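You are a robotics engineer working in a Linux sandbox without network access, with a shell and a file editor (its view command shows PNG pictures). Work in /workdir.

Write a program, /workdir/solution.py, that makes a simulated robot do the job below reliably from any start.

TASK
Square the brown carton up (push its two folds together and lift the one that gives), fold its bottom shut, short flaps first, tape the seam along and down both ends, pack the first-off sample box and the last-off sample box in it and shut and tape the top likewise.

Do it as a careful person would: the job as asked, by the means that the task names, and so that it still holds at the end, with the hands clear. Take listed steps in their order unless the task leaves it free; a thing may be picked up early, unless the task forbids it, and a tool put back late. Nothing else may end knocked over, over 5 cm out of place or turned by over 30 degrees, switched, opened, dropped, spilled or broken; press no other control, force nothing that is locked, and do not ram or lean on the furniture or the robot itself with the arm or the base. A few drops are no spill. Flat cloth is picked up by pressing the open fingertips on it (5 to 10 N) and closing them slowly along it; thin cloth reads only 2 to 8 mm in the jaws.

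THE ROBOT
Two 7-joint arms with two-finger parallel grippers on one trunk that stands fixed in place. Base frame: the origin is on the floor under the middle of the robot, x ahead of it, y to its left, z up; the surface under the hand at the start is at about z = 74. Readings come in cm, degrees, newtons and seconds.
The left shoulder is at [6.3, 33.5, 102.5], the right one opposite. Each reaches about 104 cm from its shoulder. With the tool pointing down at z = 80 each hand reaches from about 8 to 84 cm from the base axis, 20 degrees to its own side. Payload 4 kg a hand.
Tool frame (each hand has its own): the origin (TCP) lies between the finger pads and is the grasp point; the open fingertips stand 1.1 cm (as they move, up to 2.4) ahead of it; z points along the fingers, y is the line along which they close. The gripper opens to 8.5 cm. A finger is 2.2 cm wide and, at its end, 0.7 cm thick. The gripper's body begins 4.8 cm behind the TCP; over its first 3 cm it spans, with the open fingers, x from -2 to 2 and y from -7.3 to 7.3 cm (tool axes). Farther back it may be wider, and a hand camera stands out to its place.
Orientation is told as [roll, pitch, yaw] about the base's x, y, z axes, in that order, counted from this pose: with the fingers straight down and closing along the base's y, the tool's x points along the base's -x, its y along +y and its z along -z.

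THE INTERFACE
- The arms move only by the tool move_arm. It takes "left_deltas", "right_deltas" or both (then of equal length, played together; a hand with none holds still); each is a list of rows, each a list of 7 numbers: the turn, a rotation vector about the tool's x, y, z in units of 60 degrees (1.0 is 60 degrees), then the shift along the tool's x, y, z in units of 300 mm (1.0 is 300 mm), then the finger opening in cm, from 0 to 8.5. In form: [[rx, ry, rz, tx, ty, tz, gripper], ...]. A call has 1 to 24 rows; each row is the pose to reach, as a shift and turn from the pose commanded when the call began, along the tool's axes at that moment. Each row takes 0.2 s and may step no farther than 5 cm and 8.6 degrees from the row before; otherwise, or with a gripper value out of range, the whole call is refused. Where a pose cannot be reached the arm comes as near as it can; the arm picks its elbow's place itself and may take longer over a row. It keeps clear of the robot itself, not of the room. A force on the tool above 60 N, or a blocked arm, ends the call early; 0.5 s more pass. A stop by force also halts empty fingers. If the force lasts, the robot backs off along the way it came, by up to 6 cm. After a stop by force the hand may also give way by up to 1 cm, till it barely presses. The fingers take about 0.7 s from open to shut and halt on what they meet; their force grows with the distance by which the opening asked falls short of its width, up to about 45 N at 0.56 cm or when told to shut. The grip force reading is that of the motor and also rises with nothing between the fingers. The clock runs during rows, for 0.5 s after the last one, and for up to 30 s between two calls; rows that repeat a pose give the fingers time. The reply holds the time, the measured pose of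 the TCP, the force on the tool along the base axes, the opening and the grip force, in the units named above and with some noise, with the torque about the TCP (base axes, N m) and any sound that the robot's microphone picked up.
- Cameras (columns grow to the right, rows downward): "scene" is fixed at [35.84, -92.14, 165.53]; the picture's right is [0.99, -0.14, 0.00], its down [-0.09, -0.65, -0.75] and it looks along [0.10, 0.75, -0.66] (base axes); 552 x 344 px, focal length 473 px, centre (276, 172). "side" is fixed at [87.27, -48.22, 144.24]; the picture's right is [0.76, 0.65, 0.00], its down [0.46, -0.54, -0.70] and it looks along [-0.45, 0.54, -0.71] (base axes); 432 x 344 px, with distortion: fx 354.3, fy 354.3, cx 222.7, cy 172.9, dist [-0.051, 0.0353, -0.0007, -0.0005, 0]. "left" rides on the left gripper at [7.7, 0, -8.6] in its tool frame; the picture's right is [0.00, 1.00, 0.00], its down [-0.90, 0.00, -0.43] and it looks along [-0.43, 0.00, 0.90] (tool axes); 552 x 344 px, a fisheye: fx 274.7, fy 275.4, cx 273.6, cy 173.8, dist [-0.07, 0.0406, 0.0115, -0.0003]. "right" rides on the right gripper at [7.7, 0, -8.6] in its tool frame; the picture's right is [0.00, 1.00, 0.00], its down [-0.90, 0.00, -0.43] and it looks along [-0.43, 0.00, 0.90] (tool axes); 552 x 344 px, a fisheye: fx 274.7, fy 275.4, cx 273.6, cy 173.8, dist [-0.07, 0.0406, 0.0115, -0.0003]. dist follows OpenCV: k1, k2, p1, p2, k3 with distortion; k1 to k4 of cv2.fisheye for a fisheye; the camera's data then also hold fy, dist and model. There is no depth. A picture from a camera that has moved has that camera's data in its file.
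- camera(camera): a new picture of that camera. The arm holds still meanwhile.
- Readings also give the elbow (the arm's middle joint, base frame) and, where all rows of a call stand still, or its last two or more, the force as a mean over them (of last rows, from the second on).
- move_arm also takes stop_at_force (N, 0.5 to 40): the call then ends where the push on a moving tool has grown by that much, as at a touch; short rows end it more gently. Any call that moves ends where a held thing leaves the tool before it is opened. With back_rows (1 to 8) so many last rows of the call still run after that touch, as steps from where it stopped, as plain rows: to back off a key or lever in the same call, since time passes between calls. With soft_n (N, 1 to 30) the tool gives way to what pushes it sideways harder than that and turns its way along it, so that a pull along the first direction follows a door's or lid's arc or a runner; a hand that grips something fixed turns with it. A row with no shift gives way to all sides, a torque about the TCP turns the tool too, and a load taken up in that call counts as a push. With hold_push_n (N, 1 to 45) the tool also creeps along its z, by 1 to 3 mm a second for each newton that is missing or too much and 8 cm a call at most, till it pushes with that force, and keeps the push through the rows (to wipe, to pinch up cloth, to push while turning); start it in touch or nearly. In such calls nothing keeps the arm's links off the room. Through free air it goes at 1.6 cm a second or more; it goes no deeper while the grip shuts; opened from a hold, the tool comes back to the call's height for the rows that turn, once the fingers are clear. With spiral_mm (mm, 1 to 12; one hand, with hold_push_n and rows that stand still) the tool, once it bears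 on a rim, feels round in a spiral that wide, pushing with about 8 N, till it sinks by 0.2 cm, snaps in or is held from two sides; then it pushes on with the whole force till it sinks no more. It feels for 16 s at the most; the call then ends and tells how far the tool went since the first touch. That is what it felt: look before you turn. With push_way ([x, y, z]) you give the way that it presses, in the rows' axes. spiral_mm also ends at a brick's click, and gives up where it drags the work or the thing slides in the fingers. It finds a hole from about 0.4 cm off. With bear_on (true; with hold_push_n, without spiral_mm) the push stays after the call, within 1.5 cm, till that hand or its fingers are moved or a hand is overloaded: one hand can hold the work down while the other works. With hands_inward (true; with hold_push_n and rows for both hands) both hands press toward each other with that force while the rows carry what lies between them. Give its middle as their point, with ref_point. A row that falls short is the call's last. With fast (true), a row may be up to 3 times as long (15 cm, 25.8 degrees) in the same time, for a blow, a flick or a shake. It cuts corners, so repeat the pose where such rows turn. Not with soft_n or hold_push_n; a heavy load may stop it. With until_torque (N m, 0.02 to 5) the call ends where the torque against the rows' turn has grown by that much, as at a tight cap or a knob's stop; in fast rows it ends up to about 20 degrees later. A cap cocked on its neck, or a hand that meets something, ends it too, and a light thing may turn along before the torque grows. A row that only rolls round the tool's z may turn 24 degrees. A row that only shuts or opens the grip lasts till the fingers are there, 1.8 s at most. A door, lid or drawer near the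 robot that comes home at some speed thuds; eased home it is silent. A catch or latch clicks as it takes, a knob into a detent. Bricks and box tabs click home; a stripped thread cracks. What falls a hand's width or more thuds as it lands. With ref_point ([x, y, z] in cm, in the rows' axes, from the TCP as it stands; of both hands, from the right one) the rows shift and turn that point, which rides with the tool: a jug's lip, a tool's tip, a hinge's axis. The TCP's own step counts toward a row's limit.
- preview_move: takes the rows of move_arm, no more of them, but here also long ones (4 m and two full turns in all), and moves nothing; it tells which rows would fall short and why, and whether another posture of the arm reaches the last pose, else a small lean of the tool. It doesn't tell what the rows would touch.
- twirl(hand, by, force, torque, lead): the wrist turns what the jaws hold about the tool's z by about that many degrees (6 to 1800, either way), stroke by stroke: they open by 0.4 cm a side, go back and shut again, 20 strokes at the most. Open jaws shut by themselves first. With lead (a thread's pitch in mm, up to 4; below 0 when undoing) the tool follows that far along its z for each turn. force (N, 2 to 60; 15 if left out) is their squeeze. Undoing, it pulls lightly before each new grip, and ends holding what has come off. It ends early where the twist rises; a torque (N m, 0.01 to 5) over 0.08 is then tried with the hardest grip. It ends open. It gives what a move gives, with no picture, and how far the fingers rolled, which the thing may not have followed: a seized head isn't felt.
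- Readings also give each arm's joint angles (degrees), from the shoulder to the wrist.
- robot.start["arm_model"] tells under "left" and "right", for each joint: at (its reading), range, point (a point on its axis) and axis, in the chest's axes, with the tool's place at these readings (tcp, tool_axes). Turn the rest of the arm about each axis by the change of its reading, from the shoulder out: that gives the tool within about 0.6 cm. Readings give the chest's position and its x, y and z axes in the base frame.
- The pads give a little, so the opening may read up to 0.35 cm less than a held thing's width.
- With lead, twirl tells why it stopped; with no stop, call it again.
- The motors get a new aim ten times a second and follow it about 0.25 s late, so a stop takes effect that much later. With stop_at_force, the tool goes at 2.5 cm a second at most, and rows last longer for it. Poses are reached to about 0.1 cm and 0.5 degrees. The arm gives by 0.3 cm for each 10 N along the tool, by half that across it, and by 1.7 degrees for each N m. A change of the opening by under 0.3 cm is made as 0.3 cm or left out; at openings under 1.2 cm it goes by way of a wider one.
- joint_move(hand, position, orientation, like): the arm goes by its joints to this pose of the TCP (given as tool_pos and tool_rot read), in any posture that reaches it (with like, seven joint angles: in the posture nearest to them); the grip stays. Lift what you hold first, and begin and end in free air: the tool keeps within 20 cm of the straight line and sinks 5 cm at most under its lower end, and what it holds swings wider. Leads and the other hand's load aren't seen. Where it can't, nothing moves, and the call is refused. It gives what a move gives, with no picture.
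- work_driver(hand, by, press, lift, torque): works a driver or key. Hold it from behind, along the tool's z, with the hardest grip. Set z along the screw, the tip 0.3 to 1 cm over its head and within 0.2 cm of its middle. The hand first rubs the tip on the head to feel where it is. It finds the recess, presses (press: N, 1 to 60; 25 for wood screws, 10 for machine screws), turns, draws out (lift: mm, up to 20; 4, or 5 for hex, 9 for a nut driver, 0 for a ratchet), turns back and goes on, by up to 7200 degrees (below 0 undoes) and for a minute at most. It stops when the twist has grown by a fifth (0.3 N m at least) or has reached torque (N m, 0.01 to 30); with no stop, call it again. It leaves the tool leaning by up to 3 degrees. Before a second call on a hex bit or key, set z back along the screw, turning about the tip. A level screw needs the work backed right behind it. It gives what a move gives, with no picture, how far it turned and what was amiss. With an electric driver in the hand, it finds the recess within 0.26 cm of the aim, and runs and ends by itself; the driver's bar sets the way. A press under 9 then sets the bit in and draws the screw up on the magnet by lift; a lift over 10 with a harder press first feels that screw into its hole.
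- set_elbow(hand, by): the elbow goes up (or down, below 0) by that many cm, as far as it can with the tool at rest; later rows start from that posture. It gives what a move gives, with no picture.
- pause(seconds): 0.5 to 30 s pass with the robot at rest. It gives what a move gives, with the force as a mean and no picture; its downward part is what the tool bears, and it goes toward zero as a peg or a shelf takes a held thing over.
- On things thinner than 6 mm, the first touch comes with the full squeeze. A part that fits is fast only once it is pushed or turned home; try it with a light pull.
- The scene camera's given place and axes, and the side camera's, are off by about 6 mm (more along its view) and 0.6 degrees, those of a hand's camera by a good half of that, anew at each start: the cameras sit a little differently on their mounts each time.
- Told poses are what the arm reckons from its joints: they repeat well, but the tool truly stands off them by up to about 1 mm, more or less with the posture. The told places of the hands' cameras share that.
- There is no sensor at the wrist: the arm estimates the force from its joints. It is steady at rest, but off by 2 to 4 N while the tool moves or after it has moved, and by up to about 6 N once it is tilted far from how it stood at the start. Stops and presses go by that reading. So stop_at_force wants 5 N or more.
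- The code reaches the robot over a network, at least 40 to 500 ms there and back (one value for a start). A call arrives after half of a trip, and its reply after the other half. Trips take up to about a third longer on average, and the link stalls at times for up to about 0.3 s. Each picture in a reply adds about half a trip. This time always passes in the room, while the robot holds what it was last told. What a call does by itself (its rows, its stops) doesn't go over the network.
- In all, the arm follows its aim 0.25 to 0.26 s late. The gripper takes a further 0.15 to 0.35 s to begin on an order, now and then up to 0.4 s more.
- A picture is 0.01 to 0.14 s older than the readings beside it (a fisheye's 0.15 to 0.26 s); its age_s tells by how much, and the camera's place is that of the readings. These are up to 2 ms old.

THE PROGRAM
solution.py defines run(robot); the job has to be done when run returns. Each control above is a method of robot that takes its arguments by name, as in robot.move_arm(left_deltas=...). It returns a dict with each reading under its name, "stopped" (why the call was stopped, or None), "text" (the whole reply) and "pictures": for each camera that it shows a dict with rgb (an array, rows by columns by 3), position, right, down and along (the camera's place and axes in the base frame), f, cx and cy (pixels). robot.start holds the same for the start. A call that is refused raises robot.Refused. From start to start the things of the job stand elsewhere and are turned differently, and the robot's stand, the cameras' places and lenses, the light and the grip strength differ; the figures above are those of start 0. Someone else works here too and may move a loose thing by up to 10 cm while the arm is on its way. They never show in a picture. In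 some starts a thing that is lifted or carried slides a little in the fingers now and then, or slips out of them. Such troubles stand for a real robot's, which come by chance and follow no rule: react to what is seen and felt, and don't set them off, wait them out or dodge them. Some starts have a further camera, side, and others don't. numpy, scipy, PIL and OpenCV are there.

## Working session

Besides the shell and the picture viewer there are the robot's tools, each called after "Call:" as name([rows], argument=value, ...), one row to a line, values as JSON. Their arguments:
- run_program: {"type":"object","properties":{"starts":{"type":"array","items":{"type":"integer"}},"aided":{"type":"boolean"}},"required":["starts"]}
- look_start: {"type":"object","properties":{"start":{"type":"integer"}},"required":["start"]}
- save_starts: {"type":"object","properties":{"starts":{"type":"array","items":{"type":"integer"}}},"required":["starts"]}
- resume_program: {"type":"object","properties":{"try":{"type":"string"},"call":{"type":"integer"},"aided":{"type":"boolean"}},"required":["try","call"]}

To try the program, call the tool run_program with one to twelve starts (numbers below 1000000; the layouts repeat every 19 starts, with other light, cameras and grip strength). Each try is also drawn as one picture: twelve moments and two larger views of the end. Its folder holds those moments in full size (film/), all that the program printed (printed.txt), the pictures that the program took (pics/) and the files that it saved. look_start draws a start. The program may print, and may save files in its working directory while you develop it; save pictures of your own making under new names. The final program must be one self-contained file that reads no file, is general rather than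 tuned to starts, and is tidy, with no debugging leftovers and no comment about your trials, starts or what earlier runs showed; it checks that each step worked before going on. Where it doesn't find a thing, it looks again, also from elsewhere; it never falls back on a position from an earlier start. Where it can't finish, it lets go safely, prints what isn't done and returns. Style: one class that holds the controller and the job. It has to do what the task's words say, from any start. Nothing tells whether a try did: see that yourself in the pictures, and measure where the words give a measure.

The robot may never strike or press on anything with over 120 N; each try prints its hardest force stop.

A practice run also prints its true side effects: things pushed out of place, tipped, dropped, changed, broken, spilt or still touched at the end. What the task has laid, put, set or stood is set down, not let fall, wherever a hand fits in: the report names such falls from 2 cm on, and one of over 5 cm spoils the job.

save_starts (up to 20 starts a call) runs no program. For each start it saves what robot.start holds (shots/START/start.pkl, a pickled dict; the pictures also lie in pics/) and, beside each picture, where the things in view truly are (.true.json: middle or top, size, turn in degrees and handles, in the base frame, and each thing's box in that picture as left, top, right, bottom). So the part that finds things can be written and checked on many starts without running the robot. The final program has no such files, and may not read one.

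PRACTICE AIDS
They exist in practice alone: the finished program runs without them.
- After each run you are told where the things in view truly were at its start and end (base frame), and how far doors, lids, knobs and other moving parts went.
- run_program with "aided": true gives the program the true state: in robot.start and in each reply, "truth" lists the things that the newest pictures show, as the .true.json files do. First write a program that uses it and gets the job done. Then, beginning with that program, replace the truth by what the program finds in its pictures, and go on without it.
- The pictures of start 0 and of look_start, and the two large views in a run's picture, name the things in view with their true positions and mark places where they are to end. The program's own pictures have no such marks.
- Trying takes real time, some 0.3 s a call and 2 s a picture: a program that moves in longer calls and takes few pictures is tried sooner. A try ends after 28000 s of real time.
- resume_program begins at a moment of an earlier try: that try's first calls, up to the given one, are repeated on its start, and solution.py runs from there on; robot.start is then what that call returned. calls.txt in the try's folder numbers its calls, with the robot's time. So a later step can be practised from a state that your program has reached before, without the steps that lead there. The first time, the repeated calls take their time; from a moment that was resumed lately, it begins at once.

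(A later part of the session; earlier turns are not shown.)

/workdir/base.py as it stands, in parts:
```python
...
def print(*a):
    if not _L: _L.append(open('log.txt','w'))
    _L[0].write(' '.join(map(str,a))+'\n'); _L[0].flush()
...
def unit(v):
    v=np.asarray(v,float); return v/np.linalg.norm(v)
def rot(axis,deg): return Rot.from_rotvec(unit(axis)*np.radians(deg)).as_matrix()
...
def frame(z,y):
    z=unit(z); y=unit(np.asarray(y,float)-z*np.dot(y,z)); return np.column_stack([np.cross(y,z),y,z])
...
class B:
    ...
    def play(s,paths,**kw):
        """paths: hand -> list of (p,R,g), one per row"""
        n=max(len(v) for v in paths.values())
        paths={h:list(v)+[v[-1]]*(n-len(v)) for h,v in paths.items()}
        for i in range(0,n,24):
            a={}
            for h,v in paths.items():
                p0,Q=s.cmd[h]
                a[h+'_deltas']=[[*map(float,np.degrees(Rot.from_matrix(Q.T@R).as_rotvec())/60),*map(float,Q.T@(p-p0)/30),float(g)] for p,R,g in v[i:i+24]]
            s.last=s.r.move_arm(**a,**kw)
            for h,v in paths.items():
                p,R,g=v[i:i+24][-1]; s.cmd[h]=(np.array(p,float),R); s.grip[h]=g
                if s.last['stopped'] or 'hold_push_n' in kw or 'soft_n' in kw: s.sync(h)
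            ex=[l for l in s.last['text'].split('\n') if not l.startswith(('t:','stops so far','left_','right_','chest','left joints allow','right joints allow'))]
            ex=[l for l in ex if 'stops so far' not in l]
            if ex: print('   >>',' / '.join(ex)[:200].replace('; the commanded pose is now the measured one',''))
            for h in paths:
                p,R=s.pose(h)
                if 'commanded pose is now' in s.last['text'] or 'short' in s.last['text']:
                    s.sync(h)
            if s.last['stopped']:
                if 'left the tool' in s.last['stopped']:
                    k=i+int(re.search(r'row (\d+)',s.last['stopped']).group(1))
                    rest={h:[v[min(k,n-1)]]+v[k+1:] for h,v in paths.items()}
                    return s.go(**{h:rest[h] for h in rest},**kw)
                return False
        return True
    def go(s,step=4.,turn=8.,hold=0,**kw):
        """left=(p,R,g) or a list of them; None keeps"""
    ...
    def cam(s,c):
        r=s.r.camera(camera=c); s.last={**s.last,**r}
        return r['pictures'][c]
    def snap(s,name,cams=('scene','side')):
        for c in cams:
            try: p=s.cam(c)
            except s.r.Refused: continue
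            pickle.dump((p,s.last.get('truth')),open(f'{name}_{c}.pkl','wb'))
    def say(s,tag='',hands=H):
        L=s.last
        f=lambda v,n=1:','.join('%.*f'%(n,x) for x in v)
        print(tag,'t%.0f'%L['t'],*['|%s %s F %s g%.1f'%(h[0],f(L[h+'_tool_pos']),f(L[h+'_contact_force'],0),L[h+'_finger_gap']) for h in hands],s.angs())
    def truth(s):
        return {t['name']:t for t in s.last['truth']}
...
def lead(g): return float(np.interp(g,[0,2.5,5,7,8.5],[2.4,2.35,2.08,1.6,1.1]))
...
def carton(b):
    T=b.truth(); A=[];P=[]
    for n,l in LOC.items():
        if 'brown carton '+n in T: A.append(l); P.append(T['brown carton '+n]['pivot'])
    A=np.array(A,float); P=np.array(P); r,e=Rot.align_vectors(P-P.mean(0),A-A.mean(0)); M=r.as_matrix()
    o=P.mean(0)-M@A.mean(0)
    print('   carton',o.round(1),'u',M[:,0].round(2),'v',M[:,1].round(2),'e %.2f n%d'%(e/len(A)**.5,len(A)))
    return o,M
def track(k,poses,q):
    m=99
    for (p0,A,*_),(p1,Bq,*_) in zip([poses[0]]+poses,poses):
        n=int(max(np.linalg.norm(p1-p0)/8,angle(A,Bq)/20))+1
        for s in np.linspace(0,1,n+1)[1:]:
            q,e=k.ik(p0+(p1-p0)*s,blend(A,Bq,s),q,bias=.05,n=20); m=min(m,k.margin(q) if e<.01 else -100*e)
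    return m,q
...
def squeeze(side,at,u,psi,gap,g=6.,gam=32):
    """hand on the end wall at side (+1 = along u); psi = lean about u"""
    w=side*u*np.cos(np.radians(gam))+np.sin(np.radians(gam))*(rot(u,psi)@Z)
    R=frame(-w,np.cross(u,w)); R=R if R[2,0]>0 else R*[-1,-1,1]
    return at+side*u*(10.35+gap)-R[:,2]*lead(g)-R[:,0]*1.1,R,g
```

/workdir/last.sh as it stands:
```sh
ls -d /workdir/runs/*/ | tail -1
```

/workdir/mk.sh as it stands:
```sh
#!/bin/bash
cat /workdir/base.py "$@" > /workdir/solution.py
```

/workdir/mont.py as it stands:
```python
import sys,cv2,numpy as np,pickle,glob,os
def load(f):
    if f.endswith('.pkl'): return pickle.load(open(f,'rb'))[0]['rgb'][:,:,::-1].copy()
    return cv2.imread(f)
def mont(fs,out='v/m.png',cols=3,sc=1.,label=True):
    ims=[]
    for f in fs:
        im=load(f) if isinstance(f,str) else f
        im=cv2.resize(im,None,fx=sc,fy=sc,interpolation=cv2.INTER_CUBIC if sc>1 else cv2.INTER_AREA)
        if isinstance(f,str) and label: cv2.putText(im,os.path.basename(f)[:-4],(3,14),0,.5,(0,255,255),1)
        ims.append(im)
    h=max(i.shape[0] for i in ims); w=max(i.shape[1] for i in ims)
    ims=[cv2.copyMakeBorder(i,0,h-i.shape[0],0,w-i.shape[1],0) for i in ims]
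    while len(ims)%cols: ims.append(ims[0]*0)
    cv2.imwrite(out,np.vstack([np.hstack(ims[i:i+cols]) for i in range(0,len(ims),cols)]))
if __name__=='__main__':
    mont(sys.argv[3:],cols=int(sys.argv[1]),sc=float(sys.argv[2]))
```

```bash
cd /workdir && d=$(./last.sh); echo $d; cut -c1-230 $d/log.txt | grep -v 'stops so far: 1, the hardest at 63 N$' ; python3 mont.py 3 1 $d/*.pkl
```

```text
/workdir/runs/016_start3/
   carton [43.6  4.2 81.4] u [ 0.17 -0.99 -0.01] v [ 0.99  0.17 -0.  ] e 0.30 n11
   posture left -3 [ -75.   63.  -80.  143. -175.    3.  -67.]
jump left [ -74.   61.  -78.  143. -131.    5. -111.] [-74.3, 60.8, -77.7, 143.3, -127.3, 5.1, -113.8] None
   posture right 21 [-54.  67. -77. 121.   1.  17. 121.]
jump right [-54.  67. -78. 121.   5.  17. 118.] [-53.8, 67.6, -78.0, 121.5, 4.5, 16.6, 118.2] None
near t90 |l 41.0,19.0,82.8 F -1,-0,-1 g6.0 |r 46.0,-10.6,82.9 F 1,2,-3 g6.0 |C 43.5,4.4,74.2 y-80.0 t0 W88.2 B 0,-0,0,0 T 0,-0,0,0
near t91 |l 41.4,16.9,82.9 F -1,0,1 g6.0 |r 45.7,-8.4,82.9 F 0,0,-1 g6.0 |C 43.5,4.4,74.2 y-80.0 t0 W88.2 B 0,-0,0,0 T 0,-0,0,0
squeeze t93 |l 41.4,16.5,82.9 F -3,7,2 g6.0 |r 45.8,-8.2,82.9 F -0,-5,-2 g6.0 |C 43.6,4.3,74.2 y-80.0 t0 W89.1 B 0,-0,0,0 T 0,-0,0,0
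turned t98 |l 46.6,12.5,87.6 F 1,7,-2 g6.0 |r 46.6,-12.6,87.5 F 3,-7,-1 g6.0 |C 37.8,0.1,87.5 y-90.0 t90 W89.4 B 0,-0,0,0 T 0,-0,0,0
   carton [45.  -0.  87.5] u [-0.01 -1.   -0.  ] v [ 0.  0. -1.] e 0.27 n11
down t99 |l 46.6,12.5,86.1 F -1,7,0 g6.0 |r 46.6,-12.5,86.2 F 1,-7,0 g6.0 |C 37.8,0.0,86.2 y-90.0 t90 W89.4 B 0,-0,0,0 T 0,-0,0,-0
off t101 |l 46.5,15.5,87.1 F -2,-1,-2 g6.0 |r 46.5,-15.6,87.1 F 1,2,-2 g6.0 |C 37.8,0.0,86.1 y-90.0 t90 W89.4 B 0,-0,0,0 T 0,-0,0,-0
   carton [45.  -0.  86.1] u [-0. -1. -0.] v [-0.  0. -1.] e 0.29 n11
   posture left 41 [ 10.  13.   0.  93. -21.  71. -94.]
jump left [ 11.  13.   1.  93. -21.  71. -94.] [9.1, 13.2, -1.3, 93.1, -20.8, 71.2, -94.0] None
   posture right 41 [ 10.  13.   0.  93. -21.  71. -94.]
jump right [ 11.  13.   1.  93. -21.  71. -94.] [10.5, 12.9, 0.3, 93.4, -20.8, 71.2, -93.9] None
30 t124 |l 45.0,10.1,97.2 F -2,6,0 g0.0 |r 45.0,-10.2,97.2 F 1,-5,1 g0.0 |C 37.8,0.1,86.1 y-90.0 t90 W89.0 B 25,25,0,0 T 0,-0,0,0
90 t127 |l 45.0,5.3,94.3 F -2,1,2 g0.0 |r 45.0,-5.3,94.3 F 2,-3,2 g0.0 |C 37.8,0.1,86.1 y-90.0 t90 W89.0 B 81,82,0,0 T 0,-0,0,1
15 t130 |l 45.0,11.1,97.5 F -1,1,-0 g0.0 |r 45.0,-11.0,97.5 F 2,2,-1 g0.0 |C 37.8,0.1,86.1 y-90.0 t90 W88.9 B 39,40,0,0 T 0,-0,1,0
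120 t133 |l 45.0,5.4,92.0 F -0,-3,5 g0.0 |r 44.9,-5.4,92.0 F 1,4,4 g0.0 |C 37.8,0.1,86.1 y-90.0 t90 W88.7 B 109,109,0,0 T 0,-0,1,1
130 t134 |l 45.0,5.8,91.3 F 0,-2,2 g0.0 |r 44.9,-5.8,91.4 F -0,5,3 g0.0 |C 37.7,0.1,86.1 y-90.0 t90 W88.7 B 120,118,0,0 T 0,-0,1,1
60 t136 |l 45.0,8.1,95.6 F -0,0,1 g0.0 |r 45.0,-8.2,95.6 F 1,3,0 g0.0 |C 37.8,0.1,86.1 y-90.0 t90 W88.5 B 61,60,0,0 T 0,-0,1,1
   carton [45.  -0.  86.1] u [-0.01 -1.   -0.  ] v [-0.  0. -1.] e 0.30 n11
```

View /workdir/v/m.png

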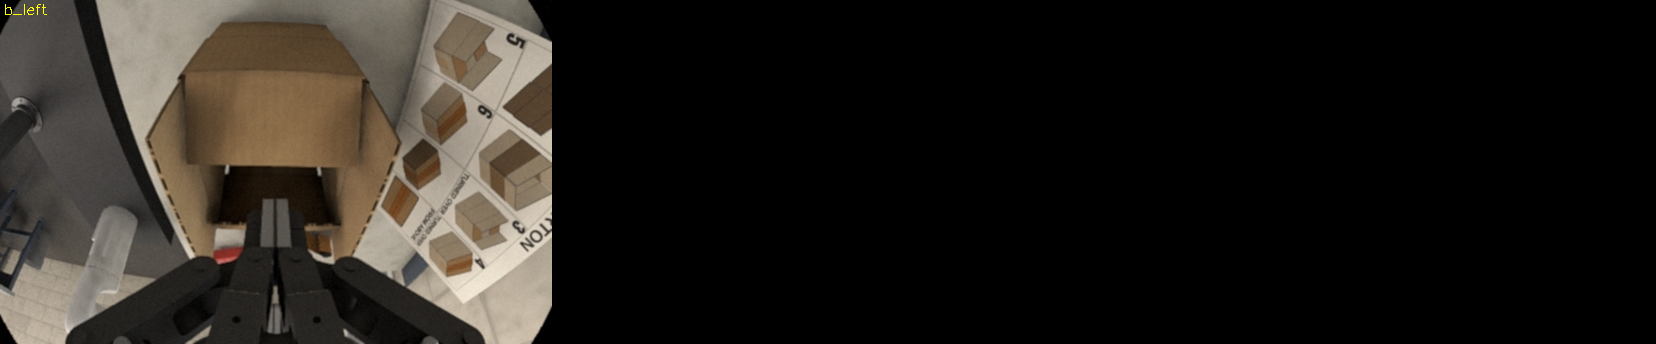

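```bash
cd /workdir
sed -i "s/            if c not in s.r.start\['pictures'\] and c=='side': continue\n//" base.py && python3 - <<'EOF'
s=open('base.py').read()
s=s.replace("""            if c not in s.r.start['pictures'] and c=='side': continue
            p=s.cam(c)
""","""            try: p=s.cam(c)
            except s.r.Refused: continue
""").replace("('t:','stops so far',","('t:','stops so far',").replace("if ex: print('   >>',' / '.join(ex)[:200]","ex=[l for l in ex if 'stops so far' not in l]\n            if ex: print('   >>',' / '.join(ex)[:200]")
open('base.py','w').write(s)
EOF
tail -3 runs/016_start3/calls.txt
cat > e10.py <<'EOF'
def run(robot):
    b=B(robot); o,M=carton(b); u=-Y; n_=X; top=o+5.05*Z
    S={'left':-1,'right':1}; b.grip={'left':0.,'right':0.}
    def finger(side,th,r=4.5,lean=20):
        t=np.radians(th); z=-Z*np.cos(np.radians(lean))-side*u*np.sin(np.radians(lean))
        R=frame(z,np.cross(u,z)); R=R if R[:,0]@u*side>0 else R*[-1,-1,1]
        d=Z*np.cos(t)-side*u*np.sin(t); n=side*u*np.cos(t)+Z*np.sin(t)
        c=top+side*10*u+r*d+.35*n
        return c-z*2.4-R[:,0]*1.1*(1 if R[:,0]@n<0 else -1),R,0.
    def do(ths): b.go(**{h:[finger(S[h],t) for t in ths] for h in H},step=1.5); b.say(ths[-1])
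    do((50,60,75,90,105,120,130)); b.last=robot.pause(seconds=10); b.say('held'); do((110,90,75,60))
    do((75,90,105,120,130,140)); do((148,)); do((130,110,90,75))
    b.last=robot.pause(seconds=5); b.say('rest')
    b.go(**{h:(b.cmd[h][0]+10*Z,) for h in H})
    def long(side,th,r=4.5,lean=35):
        t=np.radians(th); z=-Z*np.cos(np.radians(lean))-side*u*np.sin(np.radians(lean))
        R=frame(z,np.cross(u,z)); R=R if R[:,0]@u*side>0 else R*[-1,-1,1]
        w=side*n_; d=Z*np.cos(t)-w*np.sin(t); n=w*np.cos(t)+Z*np.sin(t)
        c=top+7*w+r*d+.35*n
        return c-z*2.4-R[:,0]*1.1+w*.7,R,0.
    b.go(**{h:[(long(S[h],-20)[0]+8*Z,long(S[h],0)[1]),long(S[h],-20)] for h in H}); b.snap('a',['side'])
    def do(ths): b.go(**{h:[long(S[h],t) for t in ths] for h in H},step=1.5); b.say(ths[-1])
    do((0,15,30,45)); b.snap('b',['side']);do((60,75)); do((85,)); do((90,)); b.snap('c',['side']); do((95,)); do((75,60,45,30))
    do((45,60,75,90,95)); b.last=robot.pause(seconds=15); b.say('held'); do((75,60,45,30))
    b.snap('d',['side'])
EOF
./mk.sh e10.py
```

```text
56 136.5 s move_arm
57 137.6 s move_arm
58 137.7 s camera
```

Call:
resume_program(try="runs/016_start3", call=57, aided=true)

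```text
start 3: the program ran to its end; ended at 184 s after 22 calls; force stops 0; side effects: none; picture: runs/017_start3/film.png
truly, at the start (base frame, cm): brown carton middle [43.5, 1.8, 74.2], turned -79.0 degrees; first-off sample box middle [33.0, 26.8, 77.4], turned 150.0 degrees; brown carton inside top [39.1, 0.9, 81.3], turned -79.0 degrees; last-off sample box middle [54.5, 23.0, 77.4], turned 91.0 degrees; brown carton back wall middle [46.2, -11.9, 75.1], turned to 178.0 degrees (shut 90.0, open 0.0); brown carton back bottom flap middle [37.8, -13.6, 75.1], turned to 0.0 degrees (shut 90.0, open 0.0); brown carton right wall middle [46.8, -14.9, 74.4], turned to 2.0 degrees (shut 90.0, open 0.0); brown carton back top flap middle [54.7, -10.2, 75.1], turned to 0.0 degrees (shut 90.0, open 0.0); brown carton right bottom flap middle [38.7, -16.5, 74.4], turned to -0.0 degrees (shut 90.0, open 0.0); brown carton right top flap middle [54.9, -13.2, 74.4], turned to -0.0 degrees (shut 90.0, open 0.0); brown carton left wall middle [42.9, 4.8, 74.8], turned to 2.0 degrees (shut 90.0, open 0.0); brown carton front bottom flap middle [35.0, 0.1, 74.2], turned to 0.0 degrees (shut 90.0, open 0.0); brown carton left bottom flap middle [34.8, 3.1, 74.8], turned to 0.0 degrees (shut 90.0, open 0.0); brown carton front top flap middle [51.9, 3.5, 74.2], turned to 0.0 degrees (shut 90.0, open 0.0); brown carton left top flap middle [51.0, 6.4, 74.8], turned to 0.0 degrees (shut 90.0, open 0.0); leaflet middle [75.4, -3.9, 87.3], turned -91.0 degrees
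truly, at the end (base frame, cm): brown carton middle [42.4, 9.2, 74.2], turned -84.0 degrees; first-off sample box middle [33.0, 26.8, 77.4], turned 150.0 degrees; brown carton inside top [38.0, 8.7, 81.3], turned -84.0 degrees; last-off sample box middle [54.7, 23.5, 77.4], turned 92.0 degrees; brown carton back top flap middle [51.9, 2.0, 85.9], turned to 0.0 degrees (shut 90.0, open 0.0); brown carton back bottom flap middle [34.7, 0.2, 85.9], turned to 0.0 degrees (shut 90.0, open 0.0); brown carton back wall middle [43.3, 1.1, 85.9], turned to 125.6 degrees (shut 90.0, open 0.0); brown carton right top flap middle [52.1, -4.1, 79.9], turned to -0.0 degrees (shut 90.0, open 0.0); brown carton right bottom flap middle [35.7, -5.9, 79.9], turned to -0.0 degrees (shut 90.0, open 0.0); brown carton right wall middle [43.9, -5.0, 80.0], turned to 54.4 degrees (shut 90.0, open 0.0); brown carton left bottom flap middle [33.6, 14.3, 80.2], turned to 0.0 degrees (shut 90.0, open 0.0); brown carton left wall middle [41.7, 15.2, 80.2], turned to 54.4 degrees (shut 90.0, open 0.0); brown carton front bottom flap middle [33.8, 8.2, 74.2], turned to 0.4 degrees (shut 90.0, open 0.0); brown carton left top flap middle [49.9, 16.1, 80.2], turned to -0.1 degrees (shut 90.0, open 0.0); brown carton front top flap middle [51.0, 10.1, 74.2], turned to 0.1 degrees (shut 90.0, open 0.0); leaflet middle [75.4, -3.9, 87.3], turned -91.0 degrees
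truly, parts that move: brown carton back wall turns from 90 (shut) to 0 (open) degrees: 178 at the start, 91.8 to 178 on the way, 125.6 at the end; brown carton back bottom flap turns from 90 (shut) to 0 (open) degrees: 0 at the start, 0 to 0 on the way, 0 at the end; brown carton right wall turns from 90 (shut) to 0 (open) degrees: 2 at the start, 2 to 88.2 on the way, 54.4 at the end; brown carton back top flap turns from 90 (shut) to 0 (open) degrees: 0 at the start, 0 to 0 on the way, 0 at the end; brown carton right bottom flap turns from 90 (shut) to 0 (open) degrees: -0 at the start, -0 to -0 on the way, -0 at the end; brown carton right top flap turns from 90 (shut) to 0 (open) degrees: -0 at the start, -0 to -0 on the way, -0 at the end; brown carton left wall turns from 90 (shut) to 0 (open) degrees: 2 at the start, 2 to 88.2 on the way, 54.4 at the end; brown carton front bottom flap turns from 90 (shut) to 0 (open) degrees: 0 at the start, 0 to 0.4 on the way, 0.4 at the end
```

```bash
cd /workdir && d=$(./last.sh); echo $d; cut -c1-230 $d/log.txt ; python3 mont.py 4 1 $d/*.pkl
```

```text
/workdir/runs/017_start3/
   carton [44.1  0.8 80.6] u [ 0.17 -0.97 -0.16] v [ 0.99  0.17 -0.  ] e 2.31 n11
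130 t131 |l 44.1,7.0,85.5 F 0,2,-0 g0.0 |r 44.1,-5.3,85.6 F 2,2,0 g0.0 |C 42.9,8.1,74.2 y-81.0 t0 W36.2 B 0,-0,0,0 T 0,-0,0,0
held t141 |l 44.1,7.0,85.6 F -0,2,-1 g0.0 |r 44.1,-5.3,85.7 F 2,2,1 g0.0 |C 42.9,8.1,74.2 y-81.0 t0 W36.3 B 0,-0,0,0 T 0,-0,0,0
60 t143 |l 44.1,8.9,90.0 F -2,0,1 g0.0 |r 44.1,-7.4,90.0 F 1,2,-0 g0.0 |C 42.9,8.1,74.2 y-81.0 t0 W55.9 B 0,-0,0,0 T 0,-0,0,0
140 t145 |l 44.0,7.5,84.9 F -1,2,0 g0.0 |r 44.1,-5.8,85.0 F 2,2,1 g0.0 |C 42.5,8.8,74.2 y-83.0 t0 W33.3 B 0,-0,0,0 T -0,-0,0,0
148 t146 |l 44.1,7.9,84.6 F -1,2,1 g0.0 |r 44.1,-6.3,84.6 F 0,0,-1 g0.0 |C 42.5,8.8,74.4 y-83.0 t1 W31.9 B 0,-0,0,0 T -0,-0,0,0
75 t148 |l 44.0,6.3,89.7 F -0,1,0 g0.0 |r 44.1,-4.8,89.8 F 1,1,-1 g0.0 |C 42.5,8.8,74.2 y-83.0 t0 W54.4 B 0,-0,0,0 T -0,-0,0,0
rest t154 |l 44.0,6.3,89.7 F -0,1,0 g0.0 |r 44.1,-4.8,89.7 F 1,1,-1 g0.0 |C 42.5,8.8,74.2 y-83.0 t0 W54.4 B 0,-0,0,0 T -0,-0,0,0
45 t159 |l 39.3,1.4,91.6 F -1,1,-1 g0.0 |r 48.9,0.3,91.6 F 3,-0,-1 g0.0 |C 42.5,8.8,74.2 y-83.0 t0 W54.4 B 0,-0,0,0 T -0,-0,0,0
75 t160 |l 40.6,1.3,89.6 F 0,-0,0 g0.0 |r 47.5,0.3,89.7 F 2,-0,0 g0.0 |C 42.5,8.8,74.2 y-83.0 t0 W54.4 B 0,-0,0,0 T -0,-0,0,0
85 t161 |l 40.8,1.3,88.9 F -1,1,0 g0.0 |r 47.4,0.3,89.0 F 1,1,-1 g0.0 |C 42.5,8.8,74.2 y-83.0 t0 W54.4 B 0,-0,0,0 T -0,-0,0,0
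90 t162 |l 40.8,1.2,88.6 F -1,-2,1 g0.0 |r 47.3,0.3,88.6 F 0,2,1 g0.0 |C 42.5,8.8,74.2 y-83.0 t0 W53.6 B 0,-0,0,0 T -0,-0,0,0
95 t163 |l 40.9,1.4,88.1 F 1,-1,2 g0.0 |r 47.3,0.3,88.1 F 2,1,-1 g0.0 |C 42.4,9.0,74.2 y-83.0 t0 W50.6 B 0,-0,0,0 T -0,-0,0,0
30 t164 |l 38.3,1.3,92.2 F 0,2,1 g0.0 |r 49.9,0.3,92.3 F 0,4,-0 g0.0 |C 42.4,9.0,74.2 y-83.0 t0 W54.4 B 0,-0,0,0 T -0,-0,0,0
95 t166 |l 40.9,1.2,88.1 F -1,-1,1 g0.0 |r 47.3,0.4,88.2 F 0,2,-1 g0.0 |C 42.4,9.1,74.2 y-84.0 t0 W50.7 B 0,-0,0,0 T -0,-0,0,0
held t182 |l 40.8,1.3,88.1 F -1,-1,-1 g0.0 |r 47.3,0.4,88.2 F 0,2,-1 g0.0 |C 42.4,9.2,74.2 y-84.0 t0 W50.6 B 0,-0,0,0 T -0,-0,0,0
30 t183 |l 38.2,1.3,92.2 F 0,0,-0 g0.0 |r 49.9,0.3,92.3 F -1,0,-2 g0.0 |C 42.4,9.2,74.2 y-84.0 t0 W54.4 B 0,-0,0,0 T -0,-0,0,0
```

View /workdir/v/m.png

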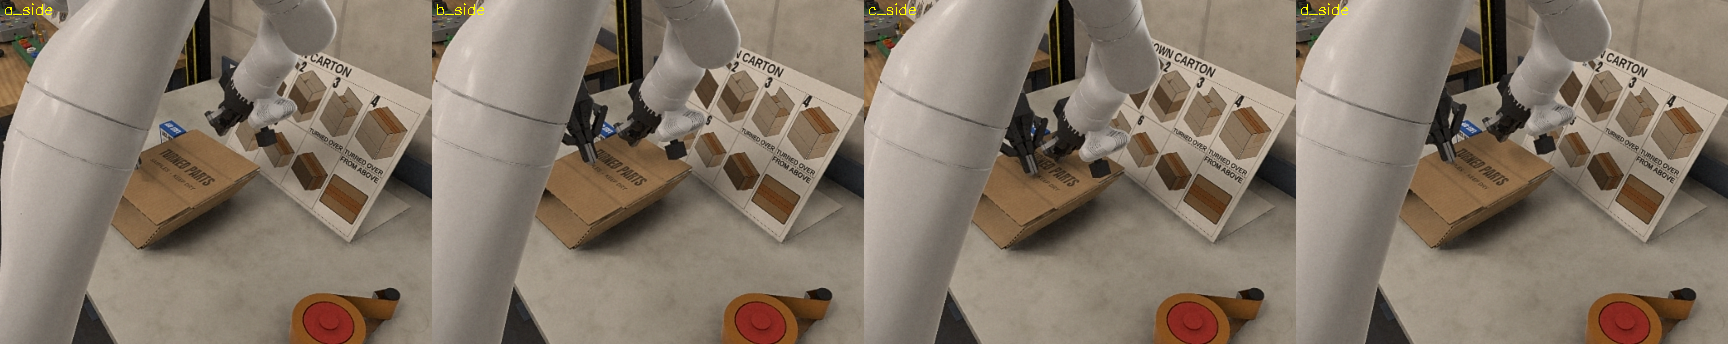

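```bash
cd /workdir && paste <(sed -n 36,60p runs/016_start3/calls.txt) <(sed -n 36,60p runs/017_start3/calls.txt); ls runs/017_start3 runs/017_start3/film
```

```text
36 71.7 s move_arm	36 71.7 s move_arm
37 72.8 s move_arm	37 72.8 s move_arm
38 74.3 s move_arm	38 74.3 s move_arm
39 81.9 s joint_move	39 81.9 s joint_move
40 89.0 s joint_move	40 82.4 s joint_move
41 90.3 s move_arm	41 83.8 s move_arm
42 91.4 s move_arm	42 84.9 s move_arm
43 93.0 s move_arm	43 86.5 s move_arm
44 98.2 s move_arm	44 91.7 s move_arm
45 99.4 s move_arm	45 92.9 s move_arm
46 100.9 s move_arm	46 94.3 s move_arm
47 102.2 s move_arm	47 95.7 s move_arm
48 111.8 s joint_move	48 105.3 s joint_move
49 121.0 s joint_move	49 110.0 s joint_move
50 122.4 s move_arm	50 111.6 s move_arm
51 124.2 s move_arm	51 113.5 s move_arm
52 126.7 s move_arm	52 115.9 s move_arm
53 129.6 s move_arm	53 118.8 s move_arm
54 133.2 s move_arm	54 122.4 s move_arm
55 134.0 s move_arm	55 123.2 s move_arm
56 136.5 s move_arm	56 125.7 s move_arm
57 137.6 s move_arm	57 126.8 s move_arm
58 137.7 s camera	58 130.6 s move_arm
	59 141.2 s pause
	60 143.3 s move_arm
runs/017_start3:
a_side.pkl
b_side.pkl
c_side.pkl
calls.txt
d_side.pkl
film
film.png
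log.txt
pics
printed.txt
solution.py

runs/017_start3/film:
00_72s.png
01_82s.png
02_92s.png
03_105s.png
04_112s.png
05_119s.png
06_126s.png
07_141s.png
08_154s.png
09_162s.png
10_182s.png
11_184s.png
```

```bash
cd /workdir
cat >> base.py <<'EOF'
def swing_path(A,Bq,p0,p1,extra):
    ax=np.cross(A[:,2],Bq[:,2]); tilt=np.degrees(np.arctan2(np.linalg.norm(ax),A[:,2]@Bq[:,2])); ax=ax if tilt>.01 else X
    D=(rot(ax,tilt)@A).T@Bq; tw=np.degrees(np.arctan2(D[1,0],D[0,0])); tw-=extra*360*np.sign(tw)
    n=int(max(np.linalg.norm(p1-p0)/4.5,np.hypot(tilt,tw)/8.3))+1
    return [(p0+(p1-p0)*s,rot(ax,tilt*s)@A@rot(Z,tw*s)) for s in np.linspace(0,1,n+1)[1:]]
def swing(b,then={},**goals):
    paths={}
    for h,(p,R,g) in goals.items():
        c=[]
        for e in (0,1):
            P=swing_path(b.cmd[h][1],R,b.cmd[h][0],np.array(p,float),e)
            m,q=track(b.kin[h],P[::3]+P[-1:]+then.get(h,[]),b.last[h+'_joint angles']); c.append((min(m,15)-e,m,q,P))
            if m>=15: break
        _,m,q,P=max(c,key=lambda c:c[0]); paths[h]=[(*w,b.grip[h] if g is None else g) for w in P]
        if m<8: print('   swing',h,'margin',round(m),q.round())
    return b.play(paths)
B.swing=swing
def joints(b): print('   q',*[np.round(b.last[h+'_joint angles']).astype(int).tolist()+np.round(b.last[h+'_elbow']).astype(int).tolist() for h in H])
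S={'left':-1,'right':1}
def cosd(a): return np.cos(np.radians(a))
def sind(a): return np.sin(np.radians(a))
EOF
cat > p.py <<'EOF'
def square(b):
    T=b.truth(); c=np.array(T['brown carton']['centre']); c[2]=74
    u=rot(Z,T['brown carton']['yaw'])@X; v=np.cross(Z,u)
    P=lambda a,z: c+a*u+z*Z
    g=5.; gr=4.5
    def side(s,deg,a,z):
        R=frame(-Z*cosd(deg)-s*u*sind(deg),-v*s)
        return P(a,z)-R[:,2]*lead(g)+R[:,0]*1.1+Z*max(0,-2.2*R[2,0]),R,g
    L=lambda a,z,deg=7: side(-1,deg,a,z)
    Rt=lambda a,z,deg=-6: side(1,deg,a,z)
    b.swing(left=L(-12,14),right=Rt(25,14)); joints(b)
    b.go(left=L(-11,2),right=Rt(25,2))
    b.go(left=[L(-11,-.05),L(-9.6,-.05)],right=[Rt(25,.15),Rt(23.5,.15)],step=1.)
    b.go(left=[L(-9.4,-.05),L(-7.3,-.05)],right=[Rt(23.3,2),Rt(21.2,2)],step=.3,hold=2); b.say('open')
    W=lambda: b.truth()['brown carton left wall']['now']
    assert W()>4
    b.go(left=L(-9.4,.05),right=Rt(23.,3),step=.5)
    arc=lambda th,du,drop,deg: Rt(10+14*cosd(th)+du,14*sind(th)-drop+.3,deg)
    b.go(left=[L(-9.4,.05)]*4+[L(-9.9,.15,30)],right=[arc(t,-.6,.5,-6) for t in (20,30,40,50)]+[arc(t,0,1.5,0) for t in (60,70,80,90)],step=1.5); b.say('90')
    b.go(right=[arc(t,.5,1.5,0) for t in (75,60,45,30)]+[Rt(24,8,0),Rt(24,13,0)],step=3)
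    e=u*cosd(20)-Z*sind(20); RR=frame(-u*sind(20)-Z*cosd(20),e)
    tip=lambda p: (p-RR[:,2]*lead(gr)-e*gr/2,RR,gr)
    b.swing(right=tip(P(24,13))); b.say('rest'); joints(b)
    def fold(th,press=0,du=0): return tip(P(10+14*cosd(th)-.3+max(0,-1.5*cosd(th)/sind(th))+du,14*sind(th)+.78-1.54-press))
    b.go(right=[fold(30,0,1.5)]+[fold(t) for t in (30,45,60,75,90)]+[fold(90,.8)],step=1.5); b.say('held')
    b.go(left=[L(-12,2,30),L(-15,20,30),L(-28,22,20)])
    b.go(right=[fold(t,.6) for t in (100,110,120,127,132)],step=1); b.say('over')
    b.go(right=[fold(t,-1.5) for t in (130,110,100,90,80)]+[tip(P(17,22))],step=2); b.say('squared')
def turn(b,o2,u2,sense,ext,ext2,up=1.5,p0=None):
    """quarter turn about u; ext = half extents (down, horizontal toward the side that ends below)"""
    o,M=carton(b); u=unit(M[:,0]*[1,1,0]); u=u*np.sign(-u[1])
    at=o+up*Z; p0=-sense*25 if p0 is None else p0
    o2=np.array([*o2,o[2]])
    def pose(h,s,lift,gap=-.35):
        Q=rot(Z,s*np.degrees(np.arcsin(np.cross(u,u2)[2])))@rot(u,sense*90*s)
        p,R,g=squeeze(S[h],at,u,p0,gap)
        return o+(o2-o)*s+Z*lift+Q@(p-o),Q@R,g
    need=lambda s: ext2*sind(90*s)+ext*cosd(90*s)-ext
    way={h:[pose(h,0,0,2.5),pose(h,0,0),pose(h,0,1.5)]+[pose(h,s,need(s)+1.5) for s in np.linspace(0,1,7)[1:]] for h in H}
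    b.swing(then=way,**{h:pose(h,0,8,4) for h in H}); joints(b)
    b.go(**{h:[way[h][0],pose(h,0,0,.5)] for h in H},step=3)
    b.go(**{h:way[h][1] for h in H},step=.3,hold=1); b.say('squeeze')
    b.go(**{h:way[h][2:] for h in H},step=2,turn=6); b.say('turned'); joints(b)
    b.go(**{h:[pose(h,1,need(1)+.05)]*2+[pose(h,1,need(1)+.05,.5),pose(h,1,need(1)+1,3)] for h in H},step=.8)
    b.go(**{h:pose(h,1,need(1)+10,6) for h in H}); b.say('off')
def stand(b): turn(b,(45,0),-Y,-1,7.35,12.05)
def topface(b):
    o,M=carton(b); u=unit(M[:,0]*[1,1,0]); u=u*np.sign(-u[1]); return o+5.05*Z,u,np.cross(Z,u)
def short_pose(top,u,side,th,r=4.5,lean=20):
    z=-Z*cosd(lean)-side*u*sind(lean)
    R=frame(z,np.cross(u,z)); R=R if R[:,0]@u*side>0 else R*[-1,-1,1]
    d=Z*cosd(th)-side*u*sind(th); n=side*u*cosd(th)+Z*sind(th)
    c=top+side*10*u+r*d+.35*n
    return c-z*2.4-R[:,0]*1.1*np.clip(-5*(R[:,0]@n),-1,1),R,0.
def shorts(b):
    top,u,n=topface(b); f=lambda h,t: short_pose(top,u,S[h],t)
    b.swing(**{h:(f(h,-25)[0]+5*Z+S[h]*u*2,*f(h,0)[1:]) for h in H}); joints(b)
    def do(ths): b.go(**{h:[f(h,t) for t in ths] for h in H},step=1.5); b.say(ths[-1])
    do((-20,0,15,30,45,60,75,90,105,120)); do((105,90,75,60,45))
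    do((60,75,90,105,120)); b.last=b.r.pause(seconds=10); b.say('held'); do((105,90,75,60,45))
    do((60,75,90,105,120,130,140)); do((148,)); do((130,110,90,75,60))
    b.last=b.r.pause(seconds=5); b.say('rest')
    b.go(**{h:(b.cmd[h][0]+8*Z,) for h in H})
def long_pose(top,u,side,th,r=4.5,lean=35):
    z=-Z*cosd(lean)-side*u*sind(lean)
    R=frame(z,np.cross(u,z)); R=R if R[:,0]@u*side>0 else R*[-1,-1,1]
    w=side*np.cross(Z,u); d=Z*cosd(th)-w*sind(th); n=w*cosd(th)+Z*sind(th)
    return top+7*w+r*d+.35*n-z*2.4-R[:,0]*1.1+w*.7,R,0.
def longs(b):
    top,u,n=topface(b); f=lambda h,t: long_pose(top,u,S[h],t)
    b.go(**{h:[(f(h,-20)[0]+6*Z,f(h,0)[1],0),f(h,-20)] for h in H}); b.snap('a',['side'])
    def do(ths): b.go(**{h:[f(h,t) for t in ths] for h in H},step=1.5); b.say(ths[-1])
    do((0,15)); do((30,45)); b.snap('b',['side']);do((60,75)); do((90,)); b.snap('c',['side']); do((95,)); do((75,60,45,30))
    do((45,60,75,90,95)); b.last=b.r.pause(seconds=15); b.say('held'); do((75,60,45,30))
    b.snap('d',['side'])
def run(robot):
    b=B(robot)
    for h in H:
        if b.grip[h]<.3 or b.last[h+'_grasp_force']>15: b.grip[h]=0.
    for f in STEPS.split(): print('==',f); globals()[f](b)
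EOF
cat > mk.sh <<'EOF'
#!/bin/bash
# mk.sh "steps" files...
s="$1"; shift
( cat /workdir/base.py "$@"; echo "STEPS='$s'" ) > /workdir/solution.py
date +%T
EOF
cat > show.sh <<'EOF'
#!/bin/bash
d=$(/workdir/last.sh); echo $d $(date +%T); cut -c1-230 $d/log.txt; tail -1 $d/calls.txt
ls $d/*.pkl >/dev/null 2>&1 && python3 /workdir/mont.py ${1:-4} ${2:-1} $(ls -tr $d/*.pkl)
true
EOF
chmod +x show.sh; ./mk.sh "square stand shorts longs" p.py
```

```text
06:32:52
```

Call:
run_program(starts=[3], aided=true)

```text
start 3: the program ran to its end; ended at 129 s after 46 calls; force stops 3, the hardest at 72 N; side effects: sample carton back bottom is still touched; sample carton front bottom is still touched; picture: runs/018_start3/film.png
truly, at the start (base frame, cm): brown carton middle [43.5, 1.8, 74.2], turned -79.0 degrees; first-off sample box middle [33.0, 26.8, 77.4], turned 150.0 degrees; brown carton inside top [39.1, 0.9, 81.3], turned -79.0 degrees; last-off sample box middle [54.5, 23.0, 77.4], turned 91.0 degrees; brown carton back wall middle [46.2, -11.9, 75.1], turned to 178.0 degrees (shut 90.0, open 0.0); brown carton back bottom flap middle [37.8, -13.6, 75.1], turned to 0.0 degrees (shut 90.0, open 0.0); brown carton right wall middle [46.8, -14.9, 74.4], turned to 2.0 degrees (shut 90.0, open 0.0); brown carton back top flap middle [54.7, -10.2, 75.1], turned to 0.0 degrees (shut 90.0, open 0.0); brown carton right bottom flap middle [38.7, -16.5, 74.4], turned to -0.0 degrees (shut 90.0, open 0.0); brown carton right top flap middle [54.9, -13.2, 74.4], turned to -0.0 degrees (shut 90.0, open 0.0); brown carton left wall middle [42.9, 4.8, 74.8], turned to 2.0 degrees (shut 90.0, open 0.0); brown carton front bottom flap middle [35.0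, 0.1, 74.2], turned to 0.0 degrees (shut 90.0, open 0.0); brown carton left bottom flap middle [34.8, 3.1, 74.8], turned to 0.0 degrees (shut 90.0, open 0.0); brown carton front top flap middle [51.9, 3.5, 74.2], turned to 0.0 degrees (shut 90.0, open 0.0); brown carton left top flap middle [51.0, 6.4, 74.8], turned to 0.0 degrees (shut 90.0, open 0.0); leaflet middle [75.4, -3.9, 87.3], turned -91.0 degrees
truly, at the end (base frame, cm): brown carton middle [38.5, 0.5, 86.1], turned -96.0 degrees; first-off sample box middle [33.0, 26.8, 77.4], turned 150.0 degrees; brown carton inside top [45.4, -0.2, 90.9], turned -96.0 degrees; last-off sample box middle [54.5, 23.0, 77.4], turned 91.0 degrees; brown carton front bottom flap middle [38.8, 0.5, 94.7], turned to 11.0 degrees (shut 90.0, open 0.0); brown carton back bottom flap middle [51.7, -0.9, 95.3], turned to 10.9 degrees (shut 90.0, open 0.0); brown carton back wall middle [52.7, -1.0, 86.7], turned to 90.1 degrees (shut 90.0, open 0.0); brown carton right bottom flap middle [44.6, -6.9, 92.1], turned to 74.1 degrees (shut 90.0, open 0.0); brown carton left bottom flap middle [46.1, 6.5, 92.1], turned to 73.8 degrees (shut 90.0, open 0.0); brown carton right wall middle [44.5, -10.4, 86.5], turned to 89.9 degrees (shut 90.0, open 0.0); brown carton left wall middle [46.7, 9.9, 86.4], turned to 89.9 degrees (shut 90.0, open 0.0); brown carton front top flap middle [38.9, 0.5, 77.5], turned to 1.4 degrees (shut 90.0, open 0.0); brown carton back top flap middle [53.1, -1.1, 78.1], turned to -0.2 degrees (shut 90.0, open 0.0); brown carton right top flap middle [44.8, -10.4, 78.2], turned to -0.0 degrees (shut 90.0, open 0.0); brown carton left top flap middle [47.1, 9.8, 78.2], turned to 0.0 degrees (shut 90.0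, open 0.0); leaflet middle [75.4, -3.9, 87.3], turned -91.0 degrees
truly, parts that move: brown carton back wall turns from 90 (shut) to 0 (open) degrees: 178 at the start, 45.4 to 178 on the way, 90.1 at the end; brown carton back bottom flap turns from 90 (shut) to 0 (open) degrees: 0 at the start, -0.8 to 10.9 on the way, 10.9 at the end; brown carton right wall turns from 90 (shut) to 0 (open) degrees: 2 at the start, 2 to 134.6 on the way, 89.9 at the end; brown carton back top flap turns from 90 (shut) to 0 (open) degrees: 0 at the start, -0.2 to 2.4 on the way, -0.2 at the end; brown carton right bottom flap turns from 90 (shut) to 0 (open) degrees: -0 at the start, -0 to 138.1 on the way, 74.1 at the end; brown carton right top flap turns from 90 (shut) to 0 (open) degrees: -0 at the start, -0 to -0 on the way, -0 at the end; brown carton left wall turns from 90 (shut) to 0 (open) degrees: 2 at the start, 2 to 134.6 on the way, 89.9 at the end; brown carton front bottom flap turns from 90 (shut) to 0 (open) degrees: 0 at the start, -0.7 to 11 on the way, 11 at the end
```

```bash
cd /workdir && ./show.sh
```

```text
/workdir/runs/018_start3/ 06:36:25
== square
   q [37, 20, 18, 114, -17, 46, -109, 18, 25, 142] [41, 29, 36, 102, -13, 54, -81, 22, -20, 139]
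open t15 |l 41.4,12.8,76.2 F -9,44,15 g5.1 |r 48.2,-22.4,78.3 F 7,-40,5 g5.0 |C 43.5,1.8,74.2 y-79.0 t0 W10.3 B -0,-0,0,-0 T -0,-0,0,-0
   >> stopped in row 5 (left hand): the held thing left the tool
90 t22 |l 41.2,13.4,76.6 F -2,3,-1 g5.0 |r 45.6,-9.0,88.9 F 2,-3,-0 g5.0 |C 43.8,1.5,74.9 y-79.0 t3 W96.4 B 0,-0,0,0 T 0,-0,0,0
rest t28 |l 41.3,13.4,76.6 F -2,1,-1 g5.0 |r 47.8,-20.4,89.7 F 0,2,-1 g4.5 |C 43.9,1.5,74.2 y-79.0 t0 W39.3 B 0,-0,0,0 T 0,-0,0,0
   q [-20, 49, -39, 129, -40, 0, -67, 35, 45, 130] [3, 29, 0, 102, -25, 55, 24, 26, -33, 139]
held t33 |l 41.3,13.5,76.6 F -2,3,-1 g5.0 |r 45.1,-6.1,89.7 F -1,1,8 g4.6 |C 44.0,1.3,74.2 y-79.0 t0 W96.7 B 0,-0,0,0 T 0,-0,0,0
over t39 |l 37.8,31.0,98.4 F -3,1,-2 g5.0 |r 43.6,1.6,85.9 F -0,1,2 g4.4 |C 43.9,2.1,74.2 y-79.0 t0 W134.6 B 0,-0,0,0 T 0,-0,0,0
squared t43 |l 37.8,31.0,98.4 F -3,1,-2 g5.0 |r 46.5,-13.5,98.8 F -1,2,1 g4.4 |C 43.2,5.6,74.2 y-79.0 t0 W75.7 B 0,-0,0,0 T 0,-0,0,0
== stand
   carton [43.5  3.8 81.2] u [ 0.19 -0.98 -0.08] v [0.98 0.19 0.  ] e 1.15 n11
   swing left margin 2 [-23.  71. -33.  80. -32.  82.  67.]
   q [-72, 67, -74, 141, -44, 0, 159, 17, 70, 120] [-45, 57, -56, 116, -36, 30, 153, 30, -58, 126]
squeeze t53 |l 41.1,15.9,82.9 F -4,10,2 g6.2 |r 46.3,-8.5,82.8 F 7,-9,-1 g6.1 |C 43.5,4.8,74.2 y-77.0 t0 W82.4 B 0,-0,0,0 T 0,-0,0,0
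turned t58 |l 46.7,12.6,87.5 F -1,8,-0 g5.9 |r 46.6,-12.5,87.3 F 1,-7,-0 g6.0 |C 37.9,0.4,87.4 y-90.0 t91 W87.1 B 0,-0,0,0 T 0,-0,0,0
   q [-22, 70, -31, 80, -33, 83, 69, 42, 49, 117] [-21, 69, -27, 80, -36, 84, 71, 42, -47, 118]
off t62 |l 46.6,18.4,96.0 F -1,-1,-2 g5.8 |r 46.5,-18.5,95.9 F 2,4,-2 g6.0 |C 37.8,0.3,86.1 y-90.0 t90 W87.5 B 0,-0,0,0 T 0,-0,0,0
== shorts
   carton [45.   0.  86.1] u [-0.01 -1.   -0.  ] v [-0.  0. -1.] e 0.33 n11
   q [12, 15, 4, 98, -23, 66, -89, 17, 31, 143] [15, 14, 8, 99, -24, 66, -89, 16, -31, 143]
120 t70 |l 45.1,5.5,92.1 F -1,-4,4 g0.0 |r 45.0,-5.5,92.1 F 4,4,4 g0.0 |C 37.8,0.5,86.1 y-90.0 t90 W87.3 B 108,109,-1,-1 T 0,-0,1,0
45 t72 |l 45.2,9.0,96.6 F 0,-0,-1 g0.0 |r 44.9,-8.8,96.5 F 0,2,-2 g0.0 |C 37.8,0.5,86.1 y-90.0 t90 W87.2 B 54,55,-1,-1 T 0,-0,1,0
120 t73 |l 45.1,5.6,92.1 F -1,-3,1 g0.0 |r 44.9,-5.4,92.0 F 2,4,4 g0.0 |C 37.8,0.5,86.1 y-90.0 t90 W87.3 B 109,110,-1,-1 T 0,-0,1,-0
held t84 |l 45.1,5.7,92.1 F -1,-3,1 g0.0 |r 44.9,-5.5,92.0 F 2,4,3 g0.0 |C 37.8,0.5,86.1 y-90.0 t90 W87.3 B 109,111,-1,-1 T 0,-0,1,-0
45 t86 |l 45.1,8.9,96.7 F -1,1,-0 g0.0 |r 44.9,-8.8,96.6 F -1,3,-2 g0.0 |C 37.8,0.5,86.1 y-90.0 t90 W87.2 B 65,66,-1,-1 T 0,-0,1,0
140 t88 |l 45.1,6.4,90.8 F 0,-2,1 g0.0 |r 44.9,-6.3,90.7 F -0,7,-0 g0.0 |C 37.9,0.5,86.1 y-90.0 t90 W87.2 B 128,130,-1,-1 T 0,-0,1,0
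148 t89 |l 45.1,7.0,90.3 F -1,-2,0 g0.0 |r 44.9,-6.8,90.3 F 1,6,0 g0.0 |C 37.9,0.5,86.1 y-90.0 t90 W87.2 B 136,138,-1,-1 T 0,-0,1,0
60 t91 |l 45.1,8.0,95.8 F 0,1,-1 g0.0 |r 44.9,-7.9,95.7 F 1,2,-1 g0.0 |C 37.9,0.5,86.1 y-90.0 t90 W87.2 B 72,74,-1,-1 T 0,-0,1,0
rest t97 |l 45.1,8.0,95.7 F -0,1,-0 g0.0 |r 45.0,-7.9,95.7 F 0,2,-1 g0.0 |C 37.9,0.5,86.1 y-90.0 t90 W87.2 B 72,74,-1,-1 T 0,-0,1,0
== longs
   carton [45.1  0.1 86.1] u [-0.02 -1.   -0.  ] v [-0.  0. -1.] e 0.37 n11
15 t101 |l 37.6,0.6,98.3 F -11,-0,1 g0.0 |r 52.7,-0.6,98.4 F 15,1,-1 g0.0 |C 38.2,0.4,86.1 y-93.0 t89 W89.9 B 73,74,10,10 T 0,-0,0,0
45 t102 |l 38.2,0.3,98.3 F -30,6,24 g0.0 |r 53.0,-1.1,98.2 F 30,2,4 g0.0 |C 38.5,0.2,86.1 y-94.0 t90 W89.9 B 73,74,11,11 T 0,-0,0,2
   >> stopped in row 2 (left hand): the arm was blocked (hand on something outside)
75 t104 |l 38.0,0.3,97.5 F -6,0,3 g0.0 |r 53.3,-1.3,97.6 F 3,1,1 g0.0 |C 38.6,0.2,86.1 y-95.0 t90 W89.8 B 73,74,9,10 T 0,-0,1,1
   >> stopped in row 5 (left hand): the force on the tool passed its limit at 68 N (the readings are from after the stop)
90 t106 |l 37.8,0.3,97.5 F -3,3,2 g0.0 |r 53.1,-1.4,97.6 F 2,0,-1 g0.0 |C 38.4,0.3,86.1 y-96.0 t90 W89.9 B 73,74,10,10 T 0,-0,0,1
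   >> stopped in row 5 (left hand): the force on the tool passed its limit at 72 N (the readings are from after the stop)
95 t108 |l 38.0,0.4,97.4 F -2,1,2 g0.0 |r 53.2,-1.5,97.6 F 4,1,1 g0.0 |C 38.6,0.5,86.1 y-97.0 t90 W89.9 B 73,74,10,10 T 0,-0,1,1
30 t110 |l 37.6,0.3,97.4 F -27,3,1 g0.0 |r 52.8,-1.3,98.1 F 27,-2,-3 g0.0 |C 38.5,0.4,86.1 y-96.0 t88 W89.9 B 73,74,11,10 T 0,-0,-1,1
   >> stopped in row 5 (left hand): the force on the tool passed its limit at 68 N (the readings are from after the stop)
95 t111 |l 38.7,0.2,97.4 F -4,1,2 g0.0 |r 53.9,-1.5,97.6 F 3,0,3 g0.0 |C 39.3,0.4,86.1 y-97.0 t90 W89.9 B 73,74,10,10 T 0,-0,1,2
held t127 |l 38.7,0.2,97.4 F -3,1,2 g0.0 |r 53.9,-1.5,97.6 F 3,0,3 g0.0 |C 39.3,0.4,86.1 y-97.0 t90 W89.9 B 73,74,10,10 T 0,-0,1,2
30 t129 |l 37.6,0.4,97.4 F -28,1,-2 g0.0 |r 52.8,-1.2,98.0 F 28,0,-2 g0.0 |C 38.5,0.5,86.1 y-96.0 t88 W89.9 B 74,74,11,11 T 0,-0,1,-0
46 129.1 s camera
```

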